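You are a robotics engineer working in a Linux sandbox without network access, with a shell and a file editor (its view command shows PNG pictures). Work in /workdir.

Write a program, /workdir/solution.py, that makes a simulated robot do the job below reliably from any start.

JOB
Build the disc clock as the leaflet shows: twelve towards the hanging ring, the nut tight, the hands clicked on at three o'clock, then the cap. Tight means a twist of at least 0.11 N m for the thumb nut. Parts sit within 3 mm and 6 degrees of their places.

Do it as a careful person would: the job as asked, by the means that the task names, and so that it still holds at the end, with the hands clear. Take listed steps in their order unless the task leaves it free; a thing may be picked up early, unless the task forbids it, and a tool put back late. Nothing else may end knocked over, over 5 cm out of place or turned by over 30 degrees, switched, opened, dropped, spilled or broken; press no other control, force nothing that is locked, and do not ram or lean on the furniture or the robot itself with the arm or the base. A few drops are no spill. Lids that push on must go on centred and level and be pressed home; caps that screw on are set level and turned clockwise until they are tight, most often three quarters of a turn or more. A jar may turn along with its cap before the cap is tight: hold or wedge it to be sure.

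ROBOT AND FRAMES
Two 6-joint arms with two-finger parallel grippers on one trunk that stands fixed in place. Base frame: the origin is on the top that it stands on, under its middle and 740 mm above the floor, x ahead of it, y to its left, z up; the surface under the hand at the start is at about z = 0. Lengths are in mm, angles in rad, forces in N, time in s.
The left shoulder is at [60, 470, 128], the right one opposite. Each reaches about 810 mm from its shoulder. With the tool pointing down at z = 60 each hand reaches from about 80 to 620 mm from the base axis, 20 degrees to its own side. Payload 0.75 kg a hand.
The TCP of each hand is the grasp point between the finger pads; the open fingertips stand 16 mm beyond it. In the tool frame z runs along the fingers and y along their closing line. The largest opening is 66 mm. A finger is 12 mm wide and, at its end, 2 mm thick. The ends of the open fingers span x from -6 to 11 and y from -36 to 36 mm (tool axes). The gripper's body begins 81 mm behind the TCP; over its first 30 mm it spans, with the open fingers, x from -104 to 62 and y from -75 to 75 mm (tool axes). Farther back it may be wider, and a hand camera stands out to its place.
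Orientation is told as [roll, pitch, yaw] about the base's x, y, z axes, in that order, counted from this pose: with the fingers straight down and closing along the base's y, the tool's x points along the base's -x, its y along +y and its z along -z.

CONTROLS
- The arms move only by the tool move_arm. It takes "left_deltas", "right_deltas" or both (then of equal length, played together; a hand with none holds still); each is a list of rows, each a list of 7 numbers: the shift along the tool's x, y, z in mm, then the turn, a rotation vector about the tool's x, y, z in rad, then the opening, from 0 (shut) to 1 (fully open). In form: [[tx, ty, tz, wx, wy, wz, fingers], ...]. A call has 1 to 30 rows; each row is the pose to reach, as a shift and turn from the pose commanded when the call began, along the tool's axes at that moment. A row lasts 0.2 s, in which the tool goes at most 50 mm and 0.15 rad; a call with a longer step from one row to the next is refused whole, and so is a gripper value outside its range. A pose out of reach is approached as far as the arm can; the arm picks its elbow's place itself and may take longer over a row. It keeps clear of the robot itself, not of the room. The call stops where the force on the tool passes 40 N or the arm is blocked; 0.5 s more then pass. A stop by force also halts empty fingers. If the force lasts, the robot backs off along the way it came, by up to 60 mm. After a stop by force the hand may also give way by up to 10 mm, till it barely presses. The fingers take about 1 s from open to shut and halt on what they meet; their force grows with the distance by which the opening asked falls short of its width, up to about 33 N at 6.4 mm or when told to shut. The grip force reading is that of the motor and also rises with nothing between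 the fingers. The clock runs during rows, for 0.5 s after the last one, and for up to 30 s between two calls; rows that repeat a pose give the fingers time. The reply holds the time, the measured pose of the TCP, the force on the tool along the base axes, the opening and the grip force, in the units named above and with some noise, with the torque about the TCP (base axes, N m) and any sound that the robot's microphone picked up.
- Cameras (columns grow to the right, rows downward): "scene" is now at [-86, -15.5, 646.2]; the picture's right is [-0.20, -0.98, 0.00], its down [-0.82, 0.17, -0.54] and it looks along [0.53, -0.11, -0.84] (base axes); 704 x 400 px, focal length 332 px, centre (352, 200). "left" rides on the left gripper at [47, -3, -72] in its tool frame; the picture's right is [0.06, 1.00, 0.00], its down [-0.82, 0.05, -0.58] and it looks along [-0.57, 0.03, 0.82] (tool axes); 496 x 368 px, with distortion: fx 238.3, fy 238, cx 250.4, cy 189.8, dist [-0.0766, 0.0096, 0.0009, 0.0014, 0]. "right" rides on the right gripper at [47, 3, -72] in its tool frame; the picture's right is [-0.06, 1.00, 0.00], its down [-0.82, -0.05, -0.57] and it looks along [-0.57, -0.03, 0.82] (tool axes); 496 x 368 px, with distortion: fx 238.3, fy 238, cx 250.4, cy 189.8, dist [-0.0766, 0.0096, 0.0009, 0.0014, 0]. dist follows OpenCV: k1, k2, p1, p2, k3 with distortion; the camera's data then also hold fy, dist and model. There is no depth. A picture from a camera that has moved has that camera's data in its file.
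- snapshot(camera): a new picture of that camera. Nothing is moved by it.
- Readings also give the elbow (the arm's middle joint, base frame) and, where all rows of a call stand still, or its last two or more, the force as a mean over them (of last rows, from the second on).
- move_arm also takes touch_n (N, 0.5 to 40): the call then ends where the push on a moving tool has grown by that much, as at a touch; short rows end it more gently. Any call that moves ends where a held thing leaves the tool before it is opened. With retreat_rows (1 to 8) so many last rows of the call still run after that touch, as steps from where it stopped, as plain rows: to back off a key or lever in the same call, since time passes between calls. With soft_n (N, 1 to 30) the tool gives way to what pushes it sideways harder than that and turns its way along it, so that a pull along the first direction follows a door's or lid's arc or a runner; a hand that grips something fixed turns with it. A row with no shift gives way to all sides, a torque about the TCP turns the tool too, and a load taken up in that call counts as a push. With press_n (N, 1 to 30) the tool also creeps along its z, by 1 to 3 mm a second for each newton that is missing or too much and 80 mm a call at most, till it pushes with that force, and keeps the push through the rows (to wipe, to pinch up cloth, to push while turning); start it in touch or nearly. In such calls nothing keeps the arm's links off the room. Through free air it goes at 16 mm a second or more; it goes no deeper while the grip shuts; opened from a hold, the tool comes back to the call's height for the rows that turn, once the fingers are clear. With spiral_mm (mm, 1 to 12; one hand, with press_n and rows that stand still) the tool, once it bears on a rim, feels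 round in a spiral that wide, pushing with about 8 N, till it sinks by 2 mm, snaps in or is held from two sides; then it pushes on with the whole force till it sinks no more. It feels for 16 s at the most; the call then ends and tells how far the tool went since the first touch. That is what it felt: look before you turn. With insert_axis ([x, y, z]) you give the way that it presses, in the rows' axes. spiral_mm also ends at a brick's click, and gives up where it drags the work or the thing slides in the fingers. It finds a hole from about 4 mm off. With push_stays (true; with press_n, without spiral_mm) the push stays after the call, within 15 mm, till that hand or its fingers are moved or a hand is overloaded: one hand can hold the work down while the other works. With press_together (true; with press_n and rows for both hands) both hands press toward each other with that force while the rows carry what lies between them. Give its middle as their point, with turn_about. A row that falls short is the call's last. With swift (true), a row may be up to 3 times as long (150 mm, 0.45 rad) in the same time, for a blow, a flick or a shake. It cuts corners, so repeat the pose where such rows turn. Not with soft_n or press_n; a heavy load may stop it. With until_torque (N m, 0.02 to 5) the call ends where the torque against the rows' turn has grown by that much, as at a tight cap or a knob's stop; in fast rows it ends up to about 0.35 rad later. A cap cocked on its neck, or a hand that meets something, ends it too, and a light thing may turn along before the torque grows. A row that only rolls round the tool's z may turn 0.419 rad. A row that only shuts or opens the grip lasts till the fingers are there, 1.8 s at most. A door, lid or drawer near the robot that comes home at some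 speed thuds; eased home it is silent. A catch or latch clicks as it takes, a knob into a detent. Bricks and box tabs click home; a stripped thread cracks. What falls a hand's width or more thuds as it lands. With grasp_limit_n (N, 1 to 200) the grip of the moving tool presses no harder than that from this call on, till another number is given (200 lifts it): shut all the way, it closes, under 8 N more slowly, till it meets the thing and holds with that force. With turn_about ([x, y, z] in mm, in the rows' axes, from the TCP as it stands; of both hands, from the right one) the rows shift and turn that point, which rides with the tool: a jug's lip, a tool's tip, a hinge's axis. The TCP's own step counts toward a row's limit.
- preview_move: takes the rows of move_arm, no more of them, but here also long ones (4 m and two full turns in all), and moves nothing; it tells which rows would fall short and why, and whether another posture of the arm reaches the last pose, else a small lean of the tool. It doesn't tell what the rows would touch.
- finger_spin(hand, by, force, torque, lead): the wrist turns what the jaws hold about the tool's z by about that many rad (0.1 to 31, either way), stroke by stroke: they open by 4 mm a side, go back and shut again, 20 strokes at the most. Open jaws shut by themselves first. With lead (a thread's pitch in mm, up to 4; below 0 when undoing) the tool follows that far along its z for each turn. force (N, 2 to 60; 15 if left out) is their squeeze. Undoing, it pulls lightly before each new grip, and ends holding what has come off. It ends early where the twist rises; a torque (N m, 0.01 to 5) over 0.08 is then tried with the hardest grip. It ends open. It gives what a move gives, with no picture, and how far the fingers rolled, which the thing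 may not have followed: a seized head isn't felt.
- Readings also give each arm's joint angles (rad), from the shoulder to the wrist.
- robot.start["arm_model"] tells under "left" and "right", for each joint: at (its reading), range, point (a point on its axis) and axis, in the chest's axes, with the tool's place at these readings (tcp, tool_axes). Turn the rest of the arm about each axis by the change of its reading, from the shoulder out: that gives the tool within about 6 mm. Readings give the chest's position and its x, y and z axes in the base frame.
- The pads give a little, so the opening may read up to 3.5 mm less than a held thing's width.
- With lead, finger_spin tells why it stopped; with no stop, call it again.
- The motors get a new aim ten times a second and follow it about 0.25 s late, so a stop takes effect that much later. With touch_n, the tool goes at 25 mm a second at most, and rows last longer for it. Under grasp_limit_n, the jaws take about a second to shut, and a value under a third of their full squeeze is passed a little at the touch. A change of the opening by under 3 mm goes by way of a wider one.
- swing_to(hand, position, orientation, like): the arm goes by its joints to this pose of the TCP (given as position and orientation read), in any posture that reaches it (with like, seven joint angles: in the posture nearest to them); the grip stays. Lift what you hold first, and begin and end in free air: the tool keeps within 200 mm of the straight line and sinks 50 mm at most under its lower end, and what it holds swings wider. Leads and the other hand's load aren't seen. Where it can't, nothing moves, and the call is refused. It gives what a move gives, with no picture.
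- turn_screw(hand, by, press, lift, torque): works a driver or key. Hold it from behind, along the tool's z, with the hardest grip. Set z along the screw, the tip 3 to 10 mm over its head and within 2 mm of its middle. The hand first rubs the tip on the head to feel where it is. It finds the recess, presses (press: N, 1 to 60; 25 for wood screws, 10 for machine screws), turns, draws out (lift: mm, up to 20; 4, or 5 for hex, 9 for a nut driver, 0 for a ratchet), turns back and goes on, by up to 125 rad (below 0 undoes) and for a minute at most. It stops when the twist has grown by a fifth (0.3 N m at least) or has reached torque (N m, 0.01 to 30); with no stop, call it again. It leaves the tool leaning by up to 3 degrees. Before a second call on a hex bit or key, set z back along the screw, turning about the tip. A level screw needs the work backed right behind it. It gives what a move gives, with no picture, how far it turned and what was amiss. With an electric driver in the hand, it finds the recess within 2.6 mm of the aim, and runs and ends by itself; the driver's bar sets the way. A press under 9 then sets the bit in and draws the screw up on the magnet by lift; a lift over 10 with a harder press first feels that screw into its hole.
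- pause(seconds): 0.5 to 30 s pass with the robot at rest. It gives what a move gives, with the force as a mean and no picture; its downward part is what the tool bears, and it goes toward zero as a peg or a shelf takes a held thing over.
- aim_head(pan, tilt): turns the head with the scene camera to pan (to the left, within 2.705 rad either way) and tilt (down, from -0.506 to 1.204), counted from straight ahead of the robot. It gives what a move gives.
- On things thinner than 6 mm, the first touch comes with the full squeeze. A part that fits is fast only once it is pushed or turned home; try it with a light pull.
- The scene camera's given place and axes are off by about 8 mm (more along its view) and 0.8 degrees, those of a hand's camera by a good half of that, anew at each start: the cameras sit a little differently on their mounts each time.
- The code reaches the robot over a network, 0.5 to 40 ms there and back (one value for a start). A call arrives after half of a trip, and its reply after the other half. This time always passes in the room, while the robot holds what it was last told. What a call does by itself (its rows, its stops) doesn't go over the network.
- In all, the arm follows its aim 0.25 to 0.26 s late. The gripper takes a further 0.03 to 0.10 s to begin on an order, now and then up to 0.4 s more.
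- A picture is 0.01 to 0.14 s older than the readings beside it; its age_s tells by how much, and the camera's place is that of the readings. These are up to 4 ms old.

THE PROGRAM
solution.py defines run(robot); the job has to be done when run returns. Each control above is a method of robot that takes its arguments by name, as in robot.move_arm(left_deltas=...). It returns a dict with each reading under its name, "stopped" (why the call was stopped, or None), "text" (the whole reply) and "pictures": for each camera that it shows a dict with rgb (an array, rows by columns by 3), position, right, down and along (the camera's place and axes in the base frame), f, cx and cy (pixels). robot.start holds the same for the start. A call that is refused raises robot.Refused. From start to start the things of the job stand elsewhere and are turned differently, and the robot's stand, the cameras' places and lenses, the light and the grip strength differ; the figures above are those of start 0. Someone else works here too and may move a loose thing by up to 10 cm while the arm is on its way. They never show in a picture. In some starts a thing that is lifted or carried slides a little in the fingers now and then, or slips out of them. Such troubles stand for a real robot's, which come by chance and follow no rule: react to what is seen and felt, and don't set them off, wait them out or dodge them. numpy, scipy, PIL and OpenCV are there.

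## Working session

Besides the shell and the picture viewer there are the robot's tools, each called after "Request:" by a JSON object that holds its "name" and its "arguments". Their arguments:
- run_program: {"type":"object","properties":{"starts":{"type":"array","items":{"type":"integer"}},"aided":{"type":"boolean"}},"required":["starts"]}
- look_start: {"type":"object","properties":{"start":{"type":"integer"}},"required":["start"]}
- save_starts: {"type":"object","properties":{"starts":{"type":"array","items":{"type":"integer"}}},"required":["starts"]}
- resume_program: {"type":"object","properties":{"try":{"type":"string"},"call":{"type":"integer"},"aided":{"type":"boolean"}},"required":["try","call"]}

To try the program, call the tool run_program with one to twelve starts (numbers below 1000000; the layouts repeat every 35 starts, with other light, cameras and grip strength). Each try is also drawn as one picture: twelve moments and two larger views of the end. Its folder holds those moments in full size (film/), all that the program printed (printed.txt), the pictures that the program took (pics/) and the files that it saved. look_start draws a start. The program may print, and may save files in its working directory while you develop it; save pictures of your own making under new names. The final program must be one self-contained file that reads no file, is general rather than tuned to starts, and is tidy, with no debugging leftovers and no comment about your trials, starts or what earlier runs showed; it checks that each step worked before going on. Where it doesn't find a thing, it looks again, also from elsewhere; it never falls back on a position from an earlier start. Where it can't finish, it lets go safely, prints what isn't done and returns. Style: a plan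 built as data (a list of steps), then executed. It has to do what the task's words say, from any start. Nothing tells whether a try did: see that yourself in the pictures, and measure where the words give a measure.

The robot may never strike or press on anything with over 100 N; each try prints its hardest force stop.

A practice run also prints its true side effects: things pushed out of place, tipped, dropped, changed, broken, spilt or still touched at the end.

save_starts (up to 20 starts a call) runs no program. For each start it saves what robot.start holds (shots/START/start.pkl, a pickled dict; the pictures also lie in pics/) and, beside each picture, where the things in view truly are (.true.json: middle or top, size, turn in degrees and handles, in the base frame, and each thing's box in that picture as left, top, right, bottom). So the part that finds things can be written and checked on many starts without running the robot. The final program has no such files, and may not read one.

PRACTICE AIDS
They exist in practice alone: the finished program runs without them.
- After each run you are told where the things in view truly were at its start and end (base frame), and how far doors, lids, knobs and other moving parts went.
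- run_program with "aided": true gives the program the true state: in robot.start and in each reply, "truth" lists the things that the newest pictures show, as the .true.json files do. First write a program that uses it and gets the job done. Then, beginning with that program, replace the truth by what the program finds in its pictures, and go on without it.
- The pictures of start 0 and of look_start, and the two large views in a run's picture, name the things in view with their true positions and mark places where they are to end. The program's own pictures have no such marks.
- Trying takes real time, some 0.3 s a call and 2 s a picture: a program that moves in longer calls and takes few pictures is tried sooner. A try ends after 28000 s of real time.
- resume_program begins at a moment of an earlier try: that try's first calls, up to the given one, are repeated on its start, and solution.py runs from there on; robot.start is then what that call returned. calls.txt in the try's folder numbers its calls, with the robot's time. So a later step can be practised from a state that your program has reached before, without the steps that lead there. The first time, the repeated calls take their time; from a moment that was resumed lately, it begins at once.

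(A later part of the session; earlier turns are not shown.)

```bash
cd /workdir && cat src/c_survey.py src/d_arm.py
```

```text
# ---------------------------------------------------------------- calibration

JOINTS = [0, 1, 3, 4, 5, 6]          # the readings list seven joints, of which the third is fixed
PLAQUE_HALF, PLAQUE_TOP = 74.7, 20.0
BOARD_HALF, BOARD_TOP = 104.8, 9.0
LANDMARKS = {
    "plaque": (square(PLAQUE_HALF, 22.0, 4.0), PLAQUE_TOP, purpleness, 0.12),
    "board": (square(BOARD_HALF, 5.0, 5.0), BOARD_TOP, warmth, 0.14),
}


def read_tool(reply, side):
    orientation = Rotation.from_euler("xyz", reply[side + "_orientation"]).as_matrix()
    return frame(reply[side + "_position"], orientation @ FINGERS_DOWN)


class Chain:
    """An arm's kinematics, as its motors see them."""

    def __init__(self, start, side):
        model = start["arm_model"][side]
        chest = frame(start["chest position"], np.array(start["chest axes"]).T)
        self.zero = np.array(model["at"])[JOINTS]
        self.limits = np.array(model["range"])[JOINTS]
        self.points = placed(chest, np.array(model["point"])[JOINTS])
        self.axes = unit(np.array(model["axis"])[JOINTS] @ chest[:3, :3].T)
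        self.tool = chest @ frame(model["tcp"], Rotation.from_matrix(np.array(model["tool_axes"]).T).as_matrix())
        self.shoulder = self.points[1]

    def links(self, joints):
        """How each link has moved since the model's posture."""
        moved, result = np.eye(4), []
        for axis, point, angle in zip(self.axes, self.points, joints - self.zero):
            rotation = turn(axis * angle)
            moved = moved @ frame(point - rotation @ point, rotation)
            result.append(moved)
        return np.array(result)

    def forward(self, joints):
        return self.links(joints)[-1] @ self.tool

    def jacobian(self, joints):
        """The tool's frame, and how it shifts and turns with each joint."""
        links = self.links(joints)
        tool = links[-1] @ self.tool
        axes = np.einsum("nij,nj->ni", links[:, :3, :3], self.axes)
        points = np.einsum("nij,nj->ni", links[:, :3, :3], self.points) + links[:, :3, 3]
        return tool, np.r_[np.cross(axes, tool[:3, 3] - points).T, axes.T]

    def solve(self, goal, joints):
        """The posture near joints that comes closest to goal."""
        weights = np.repeat([1.0, 300.0], 3)
        for _ in range(40):
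            tool, slopes = self.jacobian(joints)
            error, slopes = difference(tool, goal) * weights, slopes * weights[:, None]
            if length(error) < 0.005:
                break
            step = np.linalg.solve(slopes.T @ slopes + (1 + 10 * length(error)) * np.eye(6), slopes.T @ error)
            joints = joints + step * min(1.0, 0.4 / max(np.abs(step).max(), 1e-9))
            joints[2] = max(joints[2], 0.2)
        return joints


class Survey:
    """A Kalman filter over all that links the readings to the room.

    For each arm it holds six joint offsets, two sags and the hand camera's shift and turn on its
    mount; for the head camera its shift and turn; for plaque and board their x, y and heading.
    """

    ARM_DOUBT = np.r_[np.array([0.7, 1, 1, 2, 2, 2.5, 0.7, 0.7]) * DEG, [4.0] * 3, [0.4 * DEG] * 3]
    BLOCKS = {"left": ARM_DOUBT, "right": ARM_DOUBT, "scene": np.repeat([7.0, 0.8 * DEG], 3),
              "plaque": np.ones(3), "board": np.ones(3)}

    def __init__(self, start):
        ends = np.cumsum([len(doubt) for doubt in self.BLOCKS.values()])
        self.index = {name: np.arange(end - len(doubt), end) for (name, doubt), end in zip(self.BLOCKS.items(), ends)}
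        self.x = np.zeros(ends[-1])
        self.covariance = np.diag(np.concatenate(list(self.BLOCKS.values())) ** 2)
        self.chains = {side: Chain(start, side) for side in ("left", "right")}
        self.given_mounts = {side: inverse(read_tool(start, side)) @ Picture(side, start["pictures"][side]).read
                             for side in self.chains}
        self.last_joints = {side: chain.zero for side, chain in self.chains.items()}
        self.known, self.mounted = set(), set()     # the landmarks that are found, the cameras that are measured

    def offsets(self, side, joints, x=None):
        """How far the links stand from what the motors read."""
        own = (self.x if x is None else x)[self.index[side]]
        levers = self.chains[side].jacobian(joints)[1][2, 1:3] / [400, 300]
        return own[:6] + np.r_[0, own[6:8] * levers, 0, 0, 0]

    def tool(self, side, joints, x=None):
        return self.chains[side].forward(joints + self.offsets(side, joints, x))

    def joints_for(self, side, goal, near):
        true = self.chains[side].solve(goal, near + self.offsets(side, near))
        return true - self.offsets(side, true - self.offsets(side, true))

    def mount(self, side, x=None):
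        return nudged(self.given_mounts[side], (self.x if x is None else x)[self.index[side]][8:])

    def place(self, name, x=None):
        own = (self.x if x is None else x)[self.index[name]]
        return level_frame([own[0], own[1], 0], own[2])

    def camera(self, picture, x=None):
        if picture.name == "scene":
            return nudged(picture.read, (self.x if x is None else x)[self.index["scene"]])
        return self.tool(picture.name, picture.joints, x) @ self.mount(picture.name, x)

    def loosen(self, name, doubt):
        index = self.index[name][:len(doubt)]
        self.covariance[index, index] += np.square(doubt)

    def reset(self, name, place, shift_doubt, turn_doubt):
        """Takes a landmark to be about at place, whatever was known of it."""
        index = self.index[name]
        self.x[index] = place[0, 3], place[1, 3], heading(place)
        self.covariance[index], self.covariance[:, index] = 0, 0
        self.loosen(name, [shift_doubt, shift_doubt, turn_doubt])
        self.known.add(name)

    def fit(self, picture, index, views, outline, reaches):
        """Fits the states at index to the picture, without taking the result over."""
        def whole(part):
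            x = self.x.copy()
            x[index] = part
            return x
        return Fit(picture, lambda part: views(whole(part)), outline, self.x[index],
                   self.covariance[np.ix_(index, index)], reaches)

    def accept(self, index, fit):
        before = self.covariance[np.ix_(index, index)]
        gain = np.linalg.solve(before, self.covariance[index]).T
        self.x = self.x + gain @ (fit.x - self.x[index])
        self.covariance = self.covariance + gain @ (fit.covariance - before) @ gain.T
        self.covariance = (self.covariance + self.covariance.T) / 2

    def register(self, picture, joints=None):
        """Gives the picture its frames as far as they are known."""
        if joints is not None:
            side = picture.name
            picture.joints = self.chains[side].solve(picture.read @ inverse(self.given_mounts[side]), joints)
            picture.tool = self.tool(side, picture.joints)
            picture.hide_fingers(self.mount(side))
        picture.camera = self.camera(picture)

    def measure_fingers(self, picture):
        """Finds where the camera sits from the fingertips in its picture."""
        side = picture.name
        edges = []
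        for sign in (-1, 1):
            front = np.array([FINGER_FRONT, sign * picture.width / 2, FINGER_END])
            back = np.array([FINGER_BACK, sign * picture.width / 2, FINGER_END])
            for origin, end, normal, spots in (
                    (front, back, [0, -sign, 0], np.linspace(0.2, 0.8, 10)),
                    (front, front + [1.82, sign * 4.49, -10], [1, 0, 0], np.linspace(0.4, 1.4, 10)),
                    (back, back + [-3.1, sign * 0.53, -10], [0, -sign, 0], np.linspace(0.2, 1.2, 10))):
                edges.append(Edge(origin + spots[:, None] * (end - origin), [normal] * 10, darkness, 0.25,
                                  tangents=[unit(end - origin)] * 10))
        index = self.index[side][8:]
        fit = self.fit(picture, index, lambda x: {"fingers": inverse(self.mount(side, x))},
                       lambda name, view: edges, (30, 16, 8, 4, 2, 2))
        if fit.share("fingers") > 0.75:
            self.accept(index, fit)
            self.mounted.add(side)

    def sight_landmarks(self, picture):
        """Corrects everything by the landmarks in the picture. Returns those that were not in place."""
        if picture.name != "scene":
            travelled = length((picture.joints - self.last_joints[picture.name])[:5])
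            self.last_joints[picture.name] = picture.joints
            self.loosen(picture.name, np.full(6, (0.02 + 0.1 * min(travelled, 1.0) ** 0.5) * DEG))

        def outline(name, view):
            shape, top, quality, contrast = LANDMARKS[name]
            return [Wall(shape, 0 if picture.name == "scene" else None, top, quality, contrast, 0.8).edge(view)]

        names, doubted, missing = sorted(self.known), [], []
        while names:
            index = np.concatenate([self.index[name] for name in [picture.name] + names])

            def views(x):
                room = inverse(self.camera(picture, x))
                return {name: room @ self.place(name, x) for name in names}
            fit = self.fit(picture, index, views, outline, self.reaches(picture, index, views))
            worst = min(names, key=lambda name: fit.share(name) if fit.hits[name] >= 10 else 0)
            if fit.share(worst) > 0.45 and fit.hits[worst] >= 10:
                self.accept(index, fit)
                break
            if fit.expected[worst] >= 40 and worst not in doubted:
                doubted.append(worst)
                self.loosen(worst, [6, 6, 4 * DEG])
            else:
                names.remove(worst)
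                missing += [worst] * (worst in doubted)
        picture.landmarks = {name: fit.hits[name] for name in names}
        picture.camera = self.camera(picture)
        if picture.name != "scene":
            picture.tool = self.tool(picture.name, picture.joints)
        return missing

    def reaches(self, picture, index, views):
        """Search widths in pixels, from what the present doubt calls for down to the finest."""
        root = np.linalg.cholesky(self.covariance[np.ix_(index, index)])
        corners = np.array([[a, b, 10.0] for a in (-70, 70) for b in (-70, 70)])

        def spots(x):
            return np.concatenate([placed(view, corners) for view in views(x).values()])
        middle, spread = spots(self.x), 0
        for column in root.T:
            x = self.x.copy()
            x[index] += column
            spread = spread + ((spots(x) - middle) ** 2).sum(1)
        widest = 3 * np.median(np.sqrt(spread) / np.linalg.norm(middle, axis=1)) * picture.focal[0]
        return [reach for reach in (40, 24, 14) if reach < 1.7 * widest] + [8, 4, 2, 2]


# ---------------------------------------------------------------- arms

FULL_OPENING = 66.0
PLAY = np.array([0.3, 0.7, 0.45, 0.15, 0.15, 0.25]) * DEG   # how far a joint trails its aim by friction
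STIFFNESS = np.array([43, 265, 227, 10, 37, 10.4]) * 1e3    # N mm per rad
DETOUR = np.array([1.0, -1.5, -1.5, 1.5, 1.5, 0.0]) * DEG   # where a repeatable approach starts from
SHOULDER, WRIST = np.eye(6)[[1, 5]]


class Link:
    """The robot's controls. It counts the snaps of fits that are made and the pops of those that come undone."""

    def __init__(self, robot):
        self.robot, self.start = robot, robot.start
        self.snaps = self.pops = 0

    def call(self, control, **arguments):
        try:
            reply = getattr(self.robot, control)(**arguments)
        except self.robot.Refused as refusal:
            raise Trouble(f"{control} was refused ({refusal})") from refusal
        heard = str(reply.get("heard"))
        self.snaps += heard.count("snap")
        self.pops += heard.count("pop")
        return reply

    def snapshot(self, camera):
        return self.call("snapshot", camera=camera)["pictures"][camera]


class Arm:
    """Moves one arm to frames in the room, allowing for its sag and its friction.

    joints is the posture that the motors read; aim is the posture that they are taken to be told,
    and lead is the share of it that makes up for friction.
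    load is the part that the hand carries, if any, and held is that part's frame in the tool's.
    """

    def __init__(self, link, survey, side):
        self.link, self.survey, self.side = link, survey, side
        self.chain = survey.chains[side]
        self.opening, self.load, self.held = FULL_OPENING, None, None
        self.read(link.start)
        self.aim, self.lead = self.at_ease(), np.zeros(6)

    def read(self, reply):
        side = self.side
        self.joints = self.chain.solve(read_tool(reply, side), np.array(reply[side + "_joint angles"])[JOINTS])
        self.width = reply[side + "_gripper_width"]
        self.push_back = reply.get(side + "_mean force", reply[side + "_ft_force"])[2]
        self.twist = -reply[side + "_ft_torque"][2]

    @property
    def tool(self):
        return self.survey.tool(self.side, self.joints)

    def levers(self, joints):
        """How the TCP shifts with each joint."""
        return self.chain.jacobian(joints)[1][:3]

    def sag(self, joints):
        return np.r_[0, self.levers(joints)[2, 1:3] * [1.15 / 500, 0.2 / 300], 0, 0, 0] * DEG

    def at_ease(self):
        """The aim at which the arm rests where it is."""
        return self.joints + self.sag(self.joints)

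    def posture(self, goal):
        """The readings at which the tool is at goal, or None if it is out of reach."""
        away = goal[:3, 3] - self.chain.shoulder
        waist = np.arctan2(away[1], away[0])
        sense = np.sign(self.chain.axes[0, 2])
        near = np.array([sense * waist, 0, 1.6, 0, 1.6, sense * wrapped(waist - tool_yaw(goal))])
        joints = self.survey.joints_for(self.side, goal, near)
        joints[5] = wrapped(joints[5])
        inside = np.all((joints > self.chain.limits[:, 0] + 0.05) & (joints < self.chain.limits[:, 1] - 0.05))
        return joints if inside and length((self.survey.tool(self.side, joints) - goal)[:3, 3]) < 0.5 else None

    def reach(self, goal, above=0.0):
        """The posture for goal, lifted by the shoulder alone, which follows short steps best."""
        joints = self.posture(goal)
        if joints is None:
            raise Trouble(f"the {self.side} hand cannot reach {goal[:3, 3].round()}")
        return joints + SHOULDER * above / self.levers(joints)[2, 1]

    def frame_at(self, position, roll):
        """The tool pointing down at position, with the wrist at about this roll."""
        away = np.subtract(position, self.chain.shoulder)
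        return tool_frame(position, np.arctan2(away[1], away[0]) - roll * np.sign(self.chain.axes[0, 2]))

    def play(self, rows, aim, **options):
        """One call of move_arm, which should end at aim. Returns why it stopped, or None."""
        rows = [[*map(float, row), self.opening / FULL_OPENING] for row in rows]
        reply = self.link.call("move_arm", **{self.side + "_deltas": rows}, **options)
        self.read(reply)
        self.aim, self.lead = (self.at_ease(), np.zeros(6)) if reply["stopped"] else (aim, self.lead)
        return reply["stopped"]

    def send(self, aims, **options):
        origin = inverse(self.chain.forward(self.aim))
        steps = [origin @ self.chain.forward(aim) for aim in aims]
        return self.play([[*step[:3, 3], *turn_vector(step[:3, :3])] for step in steps], aims[-1], **options)

    def follow(self, postures, hold=2, trust=0.6):
        """Leads the joints through postures. trust is how far the outcome corrects the believed aim."""
        before, aims = self.joints, [self.aim]
        moved = np.abs(np.array(postures) - before).max(0) > 0.5 * DEG
        for joints in postures:
            self.lead = np.clip(self.lead + 3 * (joints - before), -PLAY, PLAY)
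            last, aim = aims[-1], joints + self.sag(joints) + self.lead
            step = difference(self.chain.forward(last), self.chain.forward(aim))
            count = int(max(length(step[:3]) / 45, length(step[3:]) / 0.14)) + 1
            aims += [last + (aim - last) * (k + 1) / count for k in range(count)]
            before = joints
        aims = aims[1:] + aims[-1:] * hold
        for first in range(0, len(aims), 30):
            stopped = self.send(aims[first:first + 30])
            if stopped:
                raise Trouble(f"the {self.side} arm was stopped ({stopped})")
        self.aim = self.aim + trust * moved * (self.joints - postures[-1])

    def line(self, goal, step, joints):
        """Postures that take the tool straight from joints to goal, by about step mm a row."""
        start, change = self.survey.tool(self.side, joints)[:3, 3], self.reach(goal) - joints
        turning = max(abs(change[0] - change[5]) + length(change[3:5]) / 2, abs(change[0]))
        count = int(max(length(goal[:3, 3] - start) / step, turning / 0.11)) + 1
        postures = []
        for share in np.arange(1, count + 1) / count:
            near = joints + share * change
            between = frame(start + share * (goal[:3, 3] - start), self.survey.tool(self.side, near)[:3, :3])
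            postures.append(self.survey.joints_for(self.side, between, near))
        return postures

    def go(self, goal, step):
        """A short, straight move, which may touch something."""
        self.follow(self.line(goal, step, self.joints), trust=0)

    def land(self, end, point, tolerance, tries):
        """Comes to a posture from the same side again and again, till point on the tool is on its spot.

        Then all joints but the shoulder are eased, so that they stay where they are.
        """
        spot = placed(self.survey.tool(self.side, end), point)
        for attempt in range(tries):
            self.follow([end + DETOUR * share for share in (0.6, 1, 1, 0.75, 0.5, 0.25, 0)], 2, 1 / (attempt + 1.5))
            if apart(placed(self.tool, point), spot) < tolerance:
                break
        self.lead = self.lead * SHOULDER
        self.glide(np.where(SHOULDER, self.aim, self.at_ease()))

    def glide(self, aim, rows=1):
        return self.send([self.aim + (aim - self.aim) * min(1, (k + 1) / rows) for k in range(rows + 2)])

    def creep(self, change, rows=1):
        """Asks for this change of posture, whatever the joints have done so far."""
        before, self.lead = self.lead, np.clip(self.lead + 1.5 * change, -PLAY, PLAY)
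        return self.glide(self.aim + change + self.lead - before, rows)

    def come_down(self, goal, height):
        """Lands this high over goal and then comes down to it, without overshooting."""
        hover = self.reach(goal @ frame((0, 0, -height)))
        self.land(hover, FINGER_END * UP, 1.0, 3)
        self.creep(self.reach(goal, above=3.0) - hover, int(height / 4))
        for _ in range(4):
            rest = (self.tool - goal)[2, 3]
            if rest < 0.8 or self.push_back > 5:
                break
            self.creep(self.reach(goal) - self.reach(goal, above=min(rest, 3.0)))

    def push(self, force):
        """Sets the aims so that the tool, where it stands, presses down with this force. 0 lets the arm rest."""
        give = -force * self.levers(self.joints)[2] / STIFFNESS
        self.lead = np.clip(give, -PLAY, PLAY)
        return self.glide(self.at_ease() + give + self.lead, 3)

    def wiggle(self, error, size):
        """Scans to and fro with forearm and wrist, round where the tool would be without error. The push stays."""
        levers = self.levers(self.joints)[:2, 3:5]
        middle = self.joints[3:5] - np.linalg.solve(levers, error[:2])
        swing = size * np.array([2, 1]) / np.linalg.norm(levers, axis=0) + 0.3 * DEG
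        aims, self.lead[3:5] = np.tile(self.aim, (30, 1)), 0
        aims[:, 3:5] = middle + swing * np.sin(np.outer(np.minimum(np.arange(1, 31) / 28, 1), [2, 9]) * np.pi)
        return self.send(list(aims))

    def roll(self, angle, step=0.4, **options):
        """Turns the wrist alone, clockwise as seen from above. Returns why it stopped, or None."""
        count = int(abs(angle) / step) + 1
        rows = [[0, 0, 0, 0, 0, angle * min(1, (k + 1) / count)] for k in range(count + 2)]
        return self.play(rows, self.aim - WRIST * angle * np.sign(self.chain.axes[5, 2]), **options)

    def grip(self, opening):
        self.opening = float(min(opening, FULL_OPENING))
        self.send([self.aim] * 3)

    def look(self):
        picture = Picture(self.side, self.link.snapshot(self.side), self.width)
        self.survey.register(picture, self.joints)
        return picture
```

```bash
cd /workdir && cat src/e_parts.py src/f_room.py src/g_scout.py
```

```text
# ---------------------------------------------------------------- the parts

PAD_MIDDLE = 3.0                     # where along the tool's x a part is held
SPINDLE_TIP = 73.0
DIAL_RADIUS, DIAL_FACE = 60.0, 38.2
STUDS = [50 * bearing(k * np.pi / 2) for k in range(4)]     # the red one, at twelve, comes first
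HOUR_BLADE = [7.5, 25, 36], [2.4, 5, 0]
MINUTE_BLADE = [7.5, 38, 55], [2.3, 3.6, 0]


@dataclass(eq=False)
class Part:
    """A part of the clock. Its frame lies in its underside, on its hole, with x along its blade or to twelve."""

    name: str
    shape: Shape
    probe: Probe
    grips: list                      # frames of the tool in the part's frame
    width: float                     # between the fingers
    radius: float
    height: float
    seat: float                      # the height of its underside in the finished clock
    period: float = 0.0              # the turn after which it is the same again; 0 if it is round
    direction: float = 0.0           # of its x axis, counted from the ring
    entry: float = SPINDLE_TIP       # the height at which it first meets the work
    rest: float = 0.0                # the height of the stand on which it may lie
    click: float = 0.0               # the most force that is used to click it home
    step: float = 2.5                # by which it is lowered
    slack: float = 4.0               # how far above its seat it may seem to be once it is put on
    hand: str = "right"

    @property
    def extent(self):
        return self.probe.extent - 5


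def hole(radius, height):
    return Wall(circle(radius, int(8 + 4 * radius)), height, height)


def grip(tips, degrees, spot=(0, 0, 0), along=PAD_MIDDLE):
    """The tool over spot, with its fingertips at height tips."""
    return tool_frame(spot + UP * (tips + FINGER_END), degrees * DEG) @ frame((-along, 0, 0))


def all_round(tips, along=PAD_MIDDLE):
    return [grip(tips, degrees, along=along) for degrees in range(0, 360, 15)]


def clock_hand(name, outline, bore, quality, contrast, seat, direction):
    return Part(
        name, Shape(Wall(circle(7.45, 28, gap=0.5), 0.3, 8), Wall(blade(*outline, 1.5), 7.3, 8), hole(bore, 8)),
        Probe([Cue(circle(7.5, 6, gap=0.8), 7, (2.5, 5), quality, contrast),
               Cue(blade(*outline, 6), 8, (2.5, 5), quality, contrast)], 2.0, 2 * np.pi),
        [grip(2.5, degrees) for degrees in (0, 180, -20, 20, 160, 200)], width=15, radius=7.5, height=8,
        seat=seat, period=2 * np.pi, direction=direction, rest=17, click=14)


MOVEMENT = Part(
    "movement", Shape(Wall(square(27.75, 3, 3), None, 15), Post(4.0, 22, 38), Post(2.75, 41, 48), Post(1.6, 51, 59),
                      Wall(circle(4, 16), 17, None), Wall(circle(2.75, 14), 39, None), Wall(circle(1.6, 10), 48, 60)),
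    Probe([Cue(square(28, 3, 11), 8, (7, 9), darkness, 0.6)], 4.0, np.pi / 2),
    [grip(10.5, degrees) for degrees in range(0, 360, 90)], width=56, radius=34, height=16,
    seat=12, period=np.pi / 2, entry=PLAQUE_TOP, click=14, slack=5)
SPACER = Part(
    "spacer", Shape(Wall(circle(16, 48), 0.8, 8.1), hole(4.45, 9)),
    Probe([Cue(circle(16, 16), 4, (5, 6), darkness, 0.45)], 2.5),
    all_round(2.0), width=32, radius=16, height=8, seat=29)
DIAL = Part(
    "dial", Shape(Wall(circle(DIAL_RADIUS, 100), 0, 1.2), *[Wall(circle(5.3, 16, stud[:2]), 1.2, 10.5) for stud in STUDS]),
    Probe([Cue(circle(DIAL_RADIUS, 24), 0, (4, 7), darkness, 0.5),
           Cue(circle(5.3, 8, STUDS[0][:2]), 8, (3, 5), redness, 0.3)], 2.5, 2 * np.pi),
    [grip(3.2, 90 * k + side, stud) for k, stud in enumerate(STUDS) for side in (-90, 90)],
    width=10.6, radius=DIAL_RADIUS, height=11, seat=37, period=2 * np.pi, rest=29.5, hand="left")
WASHER = Part(
    "washer", Shape(Wall(circle(12.4, 40), 2, 2), hole(4.4, 2)),
    Probe([Cue(circle(12.5, 12), 2, (3.5, 4.5), yellowness, 0.3)], 2.0),
    all_round(-2.0), width=25, radius=12.5, height=2, seat=DIAL_FACE, rest=17, step=1.6)
NUT = Part(
    "nut", Shape(Wall(circle(11.75, 40), 9.3, 9.3), hole(4.25, 9.3)),
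    Probe([Cue(circle(12, 12), 8, (3.5, 5), coolness, 0.25), Cue(circle(4, 8), 9, (3.5, 4.5), darkness, 0.4)], 1.5),
    all_round(2.0, along=1.0), width=23.5, radius=12, height=9.3, seat=40.2, slack=13)
HOUR_HAND = clock_hand("hour hand", HOUR_BLADE, 2.9, paleness, 0.4, seat=51, direction=-np.pi / 2)
MINUTE_HAND = clock_hand("minute hand", MINUTE_BLADE, 1.9, yellowness, 0.25, seat=60, direction=0)
CAP = Part(
    "cap", Shape(Wall(circle(6.45, 32), 0.3, 9.2)),
    Probe([Cue(circle(6.5, 10), 7, (3, 6), redness, 0.3)], 2.0),
    all_round(3.0), width=13, radius=6.5, height=11.5, seat=69.3, click=18)


# ---------------------------------------------------------------- the room

TABLE = (-40, -560), (480, 420)      # the lowest and the highest x and y at which things are looked for
SIDE_LIMIT = 560.0                   # how far to the left an elbow may swing
LEAFLET_FOOT, LEAFLET_HALF, LEAFLET_TOP = 96.0, 210.0, 265.0
RING = np.array([81.0, 0.0, 0.0])
HAND_POINTS = np.array([[x, side * y, z] for side in (-1, 1) for x, y, z in (
    (3, 36, 16), (5, 58, -30), (-25, 75, -81), (30, 75, -81), (62, 25, -81), (62, 25, -125),
    (-70, 40, -81), (-104, 25, -81), (-104, 25, -125))], float)


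def leaflet_cue():
    """The front of the tent card: its foot and the lower parts of its two sides."""
    rise = np.arange(20, 160, 30.0)
    back = LEAFLET_FOOT * (rise / LEAFLET_TOP - 1)
    points = [(-LEAFLET_FOOT, y) for y in np.linspace(-200, 200, 14)] + [
        (x, side * LEAFLET_HALF) for side in (-1, 1) for x in back]
    normals = [(-1, 0)] * 14 + [(0, side) for side in (-1, 1) for _ in back]
    return Cue((np.array(points), np.array(normals)), np.r_[np.zeros(14), rise, rise], (5, 7), brightness, 0.12)


PROBES = {
    "plaque": Probe([Cue(square(PLAQUE_HALF, 22, 18), 12, (8, 10), purpleness, 0.12)], 4.0, np.pi / 2),
    "board": Probe([Cue(square(BOARD_HALF, 5, 25), 6, (8, 8), warmth, 0.15)], 4.0, np.pi / 2),
    "leaflet": Probe([leaflet_cue()], 3.0),
    "ring": Probe([Cue([half[[0, 1, 2, -3, -2, -1]] for half in circle(10, 14, RING[:2])], 8, (0, 7), yellowness, 0.25)], 2.0),
}


class Room:
    """What is known of the table: where its fixtures are, what is built and what is in the way."""

    def __init__(self, link, survey):
        self.link, self.survey = link, survey
        self.head = self.leaflet = None
        self.built = []

    @property
    def plaque(self):
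        return self.survey.place("plaque")

    def seat(self, part):
        """The part's frame in the finished clock."""
        return self.plaque @ level_frame(UP * part.seat, part.direction)

    def glance(self, pan=0.0, tilt=1.12):
        """A picture of the head camera, with the leaflet and what is printed on it hidden."""
        if self.head != (pan, tilt):
            self.link.call("aim_head", pan=pan, tilt=tilt)
            self.survey.loosen("scene", np.repeat([3.0, 0.3 * DEG], 3))
            self.head = pan, tilt
        picture = Picture("scene", self.link.snapshot("scene"))
        self.survey.register(picture)
        if self.leaflet is None:
            (score, place), = PROBES["leaflet"].search(picture, ((250, -300), (560, 300)), 0, yaws=np.arange(-0.3, 0.31, 0.03))
            self.leaflet = place if score > 0.62 else None
        self.hide_leaflet(picture)
        return picture

    def hide_leaflet(self, picture):
        if self.leaflet is not None:
            along, up = np.meshgrid(np.linspace(-1, 1, 22), np.linspace(0, 1, 14))
            face = np.c_[LEAFLET_FOOT * (up.ravel() - 1), LEAFLET_HALF * along.ravel(), LEAFLET_TOP * up.ravel()]
            face = placed(inverse(picture.camera) @ self.leaflet, face)
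            face = face[face[:, 2] > 0.6 * np.linalg.norm(face[:, :2], axis=1)]
            if len(face) > 2:
                picture.hide(cv2.convexHull(picture.pixels(face).astype(np.float32))[:, 0])

    def find_landmark(self, name, picture):
        """Looks for plaque or board all over the picture. Of the ways round, the nearest to the known one is taken."""
        (score, place), = PROBES[name].search(picture, TABLE, 0)
        if score > 0.6:
            before = heading(self.survey.place(name))
            self.survey.reset(name, level_frame(place[:3, 3], before + wrapped(heading(place) - before, np.pi / 2)), 15, 4 * DEG)
        return score > 0.6

    def ring_scores(self, picture):
        return np.array([PROBES["ring"].score(picture, turned(self.plaque, k * np.pi / 2)) for k in range(4)])

    def ground(self, points):
        """The height of what lies under the points."""
        def within(name, half):
            return np.abs(placed(inverse(self.survey.place(name)), points)[..., :2]).max(-1) < half
        height = np.maximum(within("board", BOARD_HALF) * BOARD_TOP, within("plaque", PLAQUE_HALF) * PLAQUE_TOP)
        if DIAL in self.built:
            return np.where(apart(points, self.plaque[:3, 3]) < DIAL_RADIUS, DIAL_FACE, height)
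        if MOVEMENT in self.built:
            return np.where(within("plaque", MOVEMENT.width / 2), MOVEMENT.seat + MOVEMENT.height, height)
        return height

    def may_lie(self, points):
        """Where a loose part can be, as against things that look like one."""
        taken = [((0, 0, 0), 60), (placed(self.plaque, RING), 13)]
        taken += [(chain.shoulder, 105) for chain in self.survey.chains.values()]
        if self.built:
            taken.append((self.plaque[:3, 3], 14 if SPACER in self.built else 30))
        if DIAL in self.built:
            taken += [(stud, 10) for stud in placed(self.seat(DIAL), STUDS)]
        return np.all([apart(points, np.array(spot)) > radius for spot, radius in taken], axis=0)

    def resting(self, part, place):
        """The ways in which the part can lie at about this place: flat, on its stand or against the board's edge."""
        spot, yaw = place[:3, 3] * [1, 1, 0], heading(place)
        around = spot + at_height(circle(5, 8)[0], 0)
        heights = set(self.ground(around).tolist())
        if part.rest and (part is DIAL or BOARD_TOP in heights):
            heights.add(part.rest)
        ways = [level_frame(spot + height * UP, yaw) for height in heights]
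        board = self.survey.place("board")
        own = placed(inverse(board), spot)
        beyond = own - np.clip(own, 5 - BOARD_HALF, BOARD_HALF - 5)
        if 0 < length(beyond) < part.radius + 8 and part is not DIAL:
            axis, tilt = np.cross(UP, board[:3, :3] @ unit(beyond)), 0.3
            for _ in range(4):
                tilt = np.arctan2(BOARD_TOP, max(length(beyond) - 7, 0) + part.radius * np.cos(tilt))
            ways += [nudged(level_frame(spot, yaw), np.r_[UP * part.radius * np.sin(angle), axis * angle])
                     for angle in tilt * np.array([0.7, 0.85, 1, 1.2])]
        return ways

    def clearance(self, arm, joints):
        """The gap between the arm and the tall things: the head's pole, the arms' bases, the leaflet and the wall."""
        points = placed(self.survey.tool(arm.side, joints), HAND_POINTS)
        gaps = [apart(points, np.zeros(2)) - 28, apart(points, arm.chain.shoulder) - 60]
        if self.leaflet is not None:
            x, y, z = placed(inverse(self.leaflet), points).T
            front = unit([LEAFLET_TOP, LEAFLET_FOOT]) @ [-x - LEAFLET_FOOT, z]
            gaps.append(np.max([front, np.abs(y) - LEAFLET_HALF, z - LEAFLET_TOP], axis=0))
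        elbow = placed(arm.chain.links(joints)[1], arm.chain.points[2] - [60, 0, 0])
        return min(np.min(gaps), SIDE_LIMIT - elbow[1])

    def strain(self, arm, goal, roll=0.0):
        """How awkward it is for the arm to stand at goal, if its wrist should be at about this roll."""
        joints = arm.posture(goal)
        if joints is None:
            return np.inf
        return 0.05 * max(0, 30 - self.clearance(arm, joints)) ** 2 + abs(joints[5] - roll) + 30 * max(0, abs(joints[5]) - 2.75)


# ---------------------------------------------------------------- looking about

CARRY = 114.0                        # the height of the TCP at which hand and load pass over everything
PARK = {"left": tool_frame((280, 380, 220), 0), "right": tool_frame((280, -330, 220), 0)}
OPEN_SPACE = {"left": (230, 230, CARRY), "right": (230, -210, CARRY)}
HEAD_POSES = [(0.0, 1.12), (-0.45, 1.0), (0.45, 1.0), (0.0, 0.85)]


class Scout:
    """Takes the hands about the table and finds things on it."""

    def __init__(self, robot):
        link = self.link = Link(robot)
        self.survey = Survey(robot.start)
        self.room = Room(link, self.survey)
        self.arms = {side: Arm(link, self.survey, side) for side in PARK}
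        self.ring_votes = np.zeros(4)
        self.first_glance, self.sought = None, set()

    def travel(self, arm, goal):
        """Up, across and down to goal, by the first way that has room enough."""
        start, end, room = arm.tool, arm.reach(goal), self.room
        towards = unit((goal - start)[:3, 3] * [1, 1, 0])
        detour = [arm.frame_at(OPEN_SPACE[arm.side], joints[5]) for joints in (arm.joints, end)]
        wanted = min(15, room.clearance(arm, arm.joints) - 2, room.clearance(arm, end) - 2)
        best = -np.inf, None
        for slant, between in ((0, []), (0, detour), (60, []), (60, detour)):
            rise = [raised(start, min(CARRY, start[2, 3] + 16)), raised(shifted(start, slant * towards), CARRY)]
            postures = [arm.joints]
            try:
                for corner in rise * int(start[2, 3] < CARRY - 4) + between + [raised(goal, CARRY), goal]:
                    step = difference(self.survey.tool(arm.side, postures[-1]), corner)
                    if length(step[:3]) + 50 * length(step[3:]) > 1:
                        postures += arm.line(corner, 16.0 if corner is goal else 26.0, postures[-1])
                        postures.append(postures[-1])
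            except Trouble:
                continue
            gap = min(room.clearance(arm, joints) for joints in postures)
            if gap > best[0]:
                best = gap, postures
            if gap >= wanted:
                break
        if best[1] is None:
            raise Trouble(f"there is no way for the {arm.side} hand to {goal[:3, 3].round()}")
        arm.follow(best[1], hold=3)

    def park(self, arm):
        if apart(arm.tool[:3, 3], PARK[arm.side][:3, 3]) > 20 or arm.tool[2, 3] < 180:
            self.travel(arm, PARK[arm.side])

    def use(self, side):
        """The arm of this side, with the other one out of its way."""
        self.park(self.arms["left" if side == "right" else "right"])
        return self.arms[side]

    def approach(self, arm, spot, height, roll=0.0, back=0.0):
        """Goes to a comfortable place from which the hand's camera sees spot."""
        def cost(tool):
            return self.room.strain(arm, tool, roll) + abs(apart(tool[:3, 3], spot) - back) / 12

        self.travel(arm, min((arm.frame_at(spot * [1, 1, 0] + height * UP, each) @ frame((back + more, 0, 0))
                              for each in np.arange(-2.5, 2.6, 0.25) for more in (0, 25, -25, -50)), key=cost))

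    def view(self, arm, spot, height, roll=0.0, back=0.0):
        self.approach(arm, spot, height, roll, back)
        return self.look(arm)

    def look(self, arm):
        """A picture of the hand's camera, placed by the landmarks."""
        picture = arm.look()
        clear = picture.clear.copy()
        if arm.load:
            outline = placed(arm.held, at_height(circle(arm.load.radius + 2, 24)[0], 0))
            picture.hide(picture.pixels(placed(inverse(self.survey.mount(arm.side)), outline)))
        if self.survey.sight_landmarks(picture):
            self.glance()
            self.survey.sight_landmarks(picture)
        picture.clear = clear
        return picture

    def glance(self, pose=HEAD_POSES[0]):
        """A picture of the head camera. Plaque and board are found anew if they are not where they were."""
        picture = self.room.glance(*pose)
        lost = (set(LANDMARKS) - self.survey.known).union(self.survey.sight_landmarks(picture))
        if [name for name in sorted(lost) if self.room.find_landmark(name, picture)]:
            self.survey.sight_landmarks(picture)
        return picture

    def take_bearings(self):
        for arm in self.arms.values():
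            arm.opening = FULL_OPENING
            self.travel(arm, PARK[arm.side])
        for pose in HEAD_POSES:
            self.first_glance = self.glance(pose)
            if self.survey.known == set(LANDMARKS) and self.room.leaflet is not None:
                break
        if self.survey.known != set(LANDMARKS):
            raise Trouble("the plaque or the parts board is not to be seen")

    def calibrate(self, side, views):
        """Shows the landmarks to a hand's camera. Each view names one, a height and a roll of the wrist."""
        arm, sightings = self.use(side), 0
        arm.opening = FULL_OPENING
        for name, height, roll in views:
            self.approach(arm, self.survey.place(name)[:3, 3], height, roll, back=35)
            if side not in self.survey.mounted:
                self.survey.measure_fingers(Picture(side, self.link.snapshot(side), arm.width))
            picture = self.look(arm)
            sightings += name in picture.landmarks
            if "plaque" in picture.landmarks:
                self.ring_votes = np.maximum(self.ring_votes, self.room.ring_scores(picture))
        if side not in self.survey.mounted or sightings < len(views) - 1:
            raise Trouble(f"the {side} hand's camera could not be matched with the table")

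    def find_ring(self):
        """Turns the plaque's frame so that its x axis points to the hanging ring."""
        arm = self.use("right")
        for k in range(5):
            second, first = np.sort(self.ring_votes)[-2:]
            if first > max(0.5, second + 0.25):
                self.survey.x[self.survey.index["plaque"][2]] += self.ring_votes.argmax() * np.pi / 2
                return
            if k < 4:
                picture = self.view(arm, placed(turned(self.room.plaque, k * np.pi / 2), RING), CARRY, back=20)
                self.ring_votes[k] = self.room.ring_scores(picture)[k]
        raise Trouble("the hanging ring is not to be seen")

    def overviews(self, arm, part):
        """Pictures of the table, from more and more places, each with the number of spots worth a closer look."""
        if part.name not in self.sought:
            self.sought.add(part.name)
            self.survey.register(self.first_glance)
            yield self.first_glance, 1
        self.park(arm)
        yield self.glance(), 2
        board, plaque = self.survey.place("board")[:3, 3], self.room.plaque[:3, 3]
        spots = {"right": [board, plaque, board + [0, -130, 0], board + [-120, 0, 0], board + [130, -80, 0]],
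                 "left": [plaque + [0, 150, 0], plaque]}[arm.side]
        for spot in spots:
            picture = self.view(arm, spot, 150, back=20)
            self.room.hide_leaflet(picture)
            yield picture, 3
        self.park(arm)
        yield from ((self.glance(pose), 3) for pose in HEAD_POSES[1:])

    def find(self, arm, part):
        """Returns the part's frame and the close picture that shows it."""
        def allowed(points):
            return (self.room.may_lie(points) | (part is DIAL)) & (apart(points, arm.chain.shoulder) < 590)

        arm.opening, refuted = FULL_OPENING, []
        for overview, count in self.overviews(arm, part):
            for score, rough in part.probe.search(overview, TABLE, part.rest or BOARD_TOP / 2, allowed, count=count):
                spot = rough[:3, 3]
                if score > 0.5 and sum(apart(each, spot) < 12 for each in refuted) < 2:
                    picture = self.view(arm, spot, max(100, self.room.ground(spot) + 90, 60 + 1.3 * part.radius),
                                        back=part.radius // 30 * 8)
                    (score, near), = part.probe.search(picture, (spot[:2] - 30, spot[:2] + 30), spot[2], allowed)
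                    place = self.locate(part, picture, self.room.resting(part, near if score > 0.4 else rough), 12)
                    if place is not None and part.probe.score(picture, place) > (0.62 if part is DIAL else 0.3):
                        return place, picture
                    refuted.append(spot)
        raise Trouble(f"the {part.name} is not to be found")

    def locate(self, part, picture, guesses, spread):
        """The part's frame in a close picture, if it lies about as in a guess, turned by up to spread degrees."""
        turns = np.arange(-spread, spread + 1, 3) * DEG if part.period else [0]
        fit = part.shape.fit(picture, picture.camera, [turned(guess, angle) for guess in guesses for angle in turns],
                             (14, 14), [2, 2, 1.2, 0.04, 0.04, 0.05], tries=3)
        return fit.frame if fit.quality > 0.55 and part.probe.score(picture, fit.frame) > 0.1 else None

    def inspect(self, arm, part):
        """Looks at the clock from above. Returns the part's frame if it shows there, and the picture."""
        arm.opening = FULL_OPENING
        picture = self.view(arm, self.room.plaque[:3, 3], CARRY, roll=arm.joints[5], back=15)
        if "plaque" not in picture.landmarks:
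            raise Trouble("the plaque does not show under the hand")
        seat = self.room.seat(part)
        guesses = [turned(seat, angle * DEG) for angle in (range(-18, 19, 3) if part.period else [0])]
        if part.radius > 30:
            fit = part.shape.fit(picture, picture.camera, guesses, (7, 7), [2, 2, 1, 0.05, 0.05, 0.05])
        else:
            guesses = [shifted(guess, lift * UP) for guess in guesses
                       for lift in np.arange(0, SPINDLE_TIP + 1 - part.seat, 1.5)]
            fit = part.shape.fit(picture, picture.camera, guesses, (2, 2), [0.7, 0.7, 1.5, 0.03, 0.03, 0.05], tries=3)
        return (fit.frame if fit.quality > 0.45 else None), picture
```

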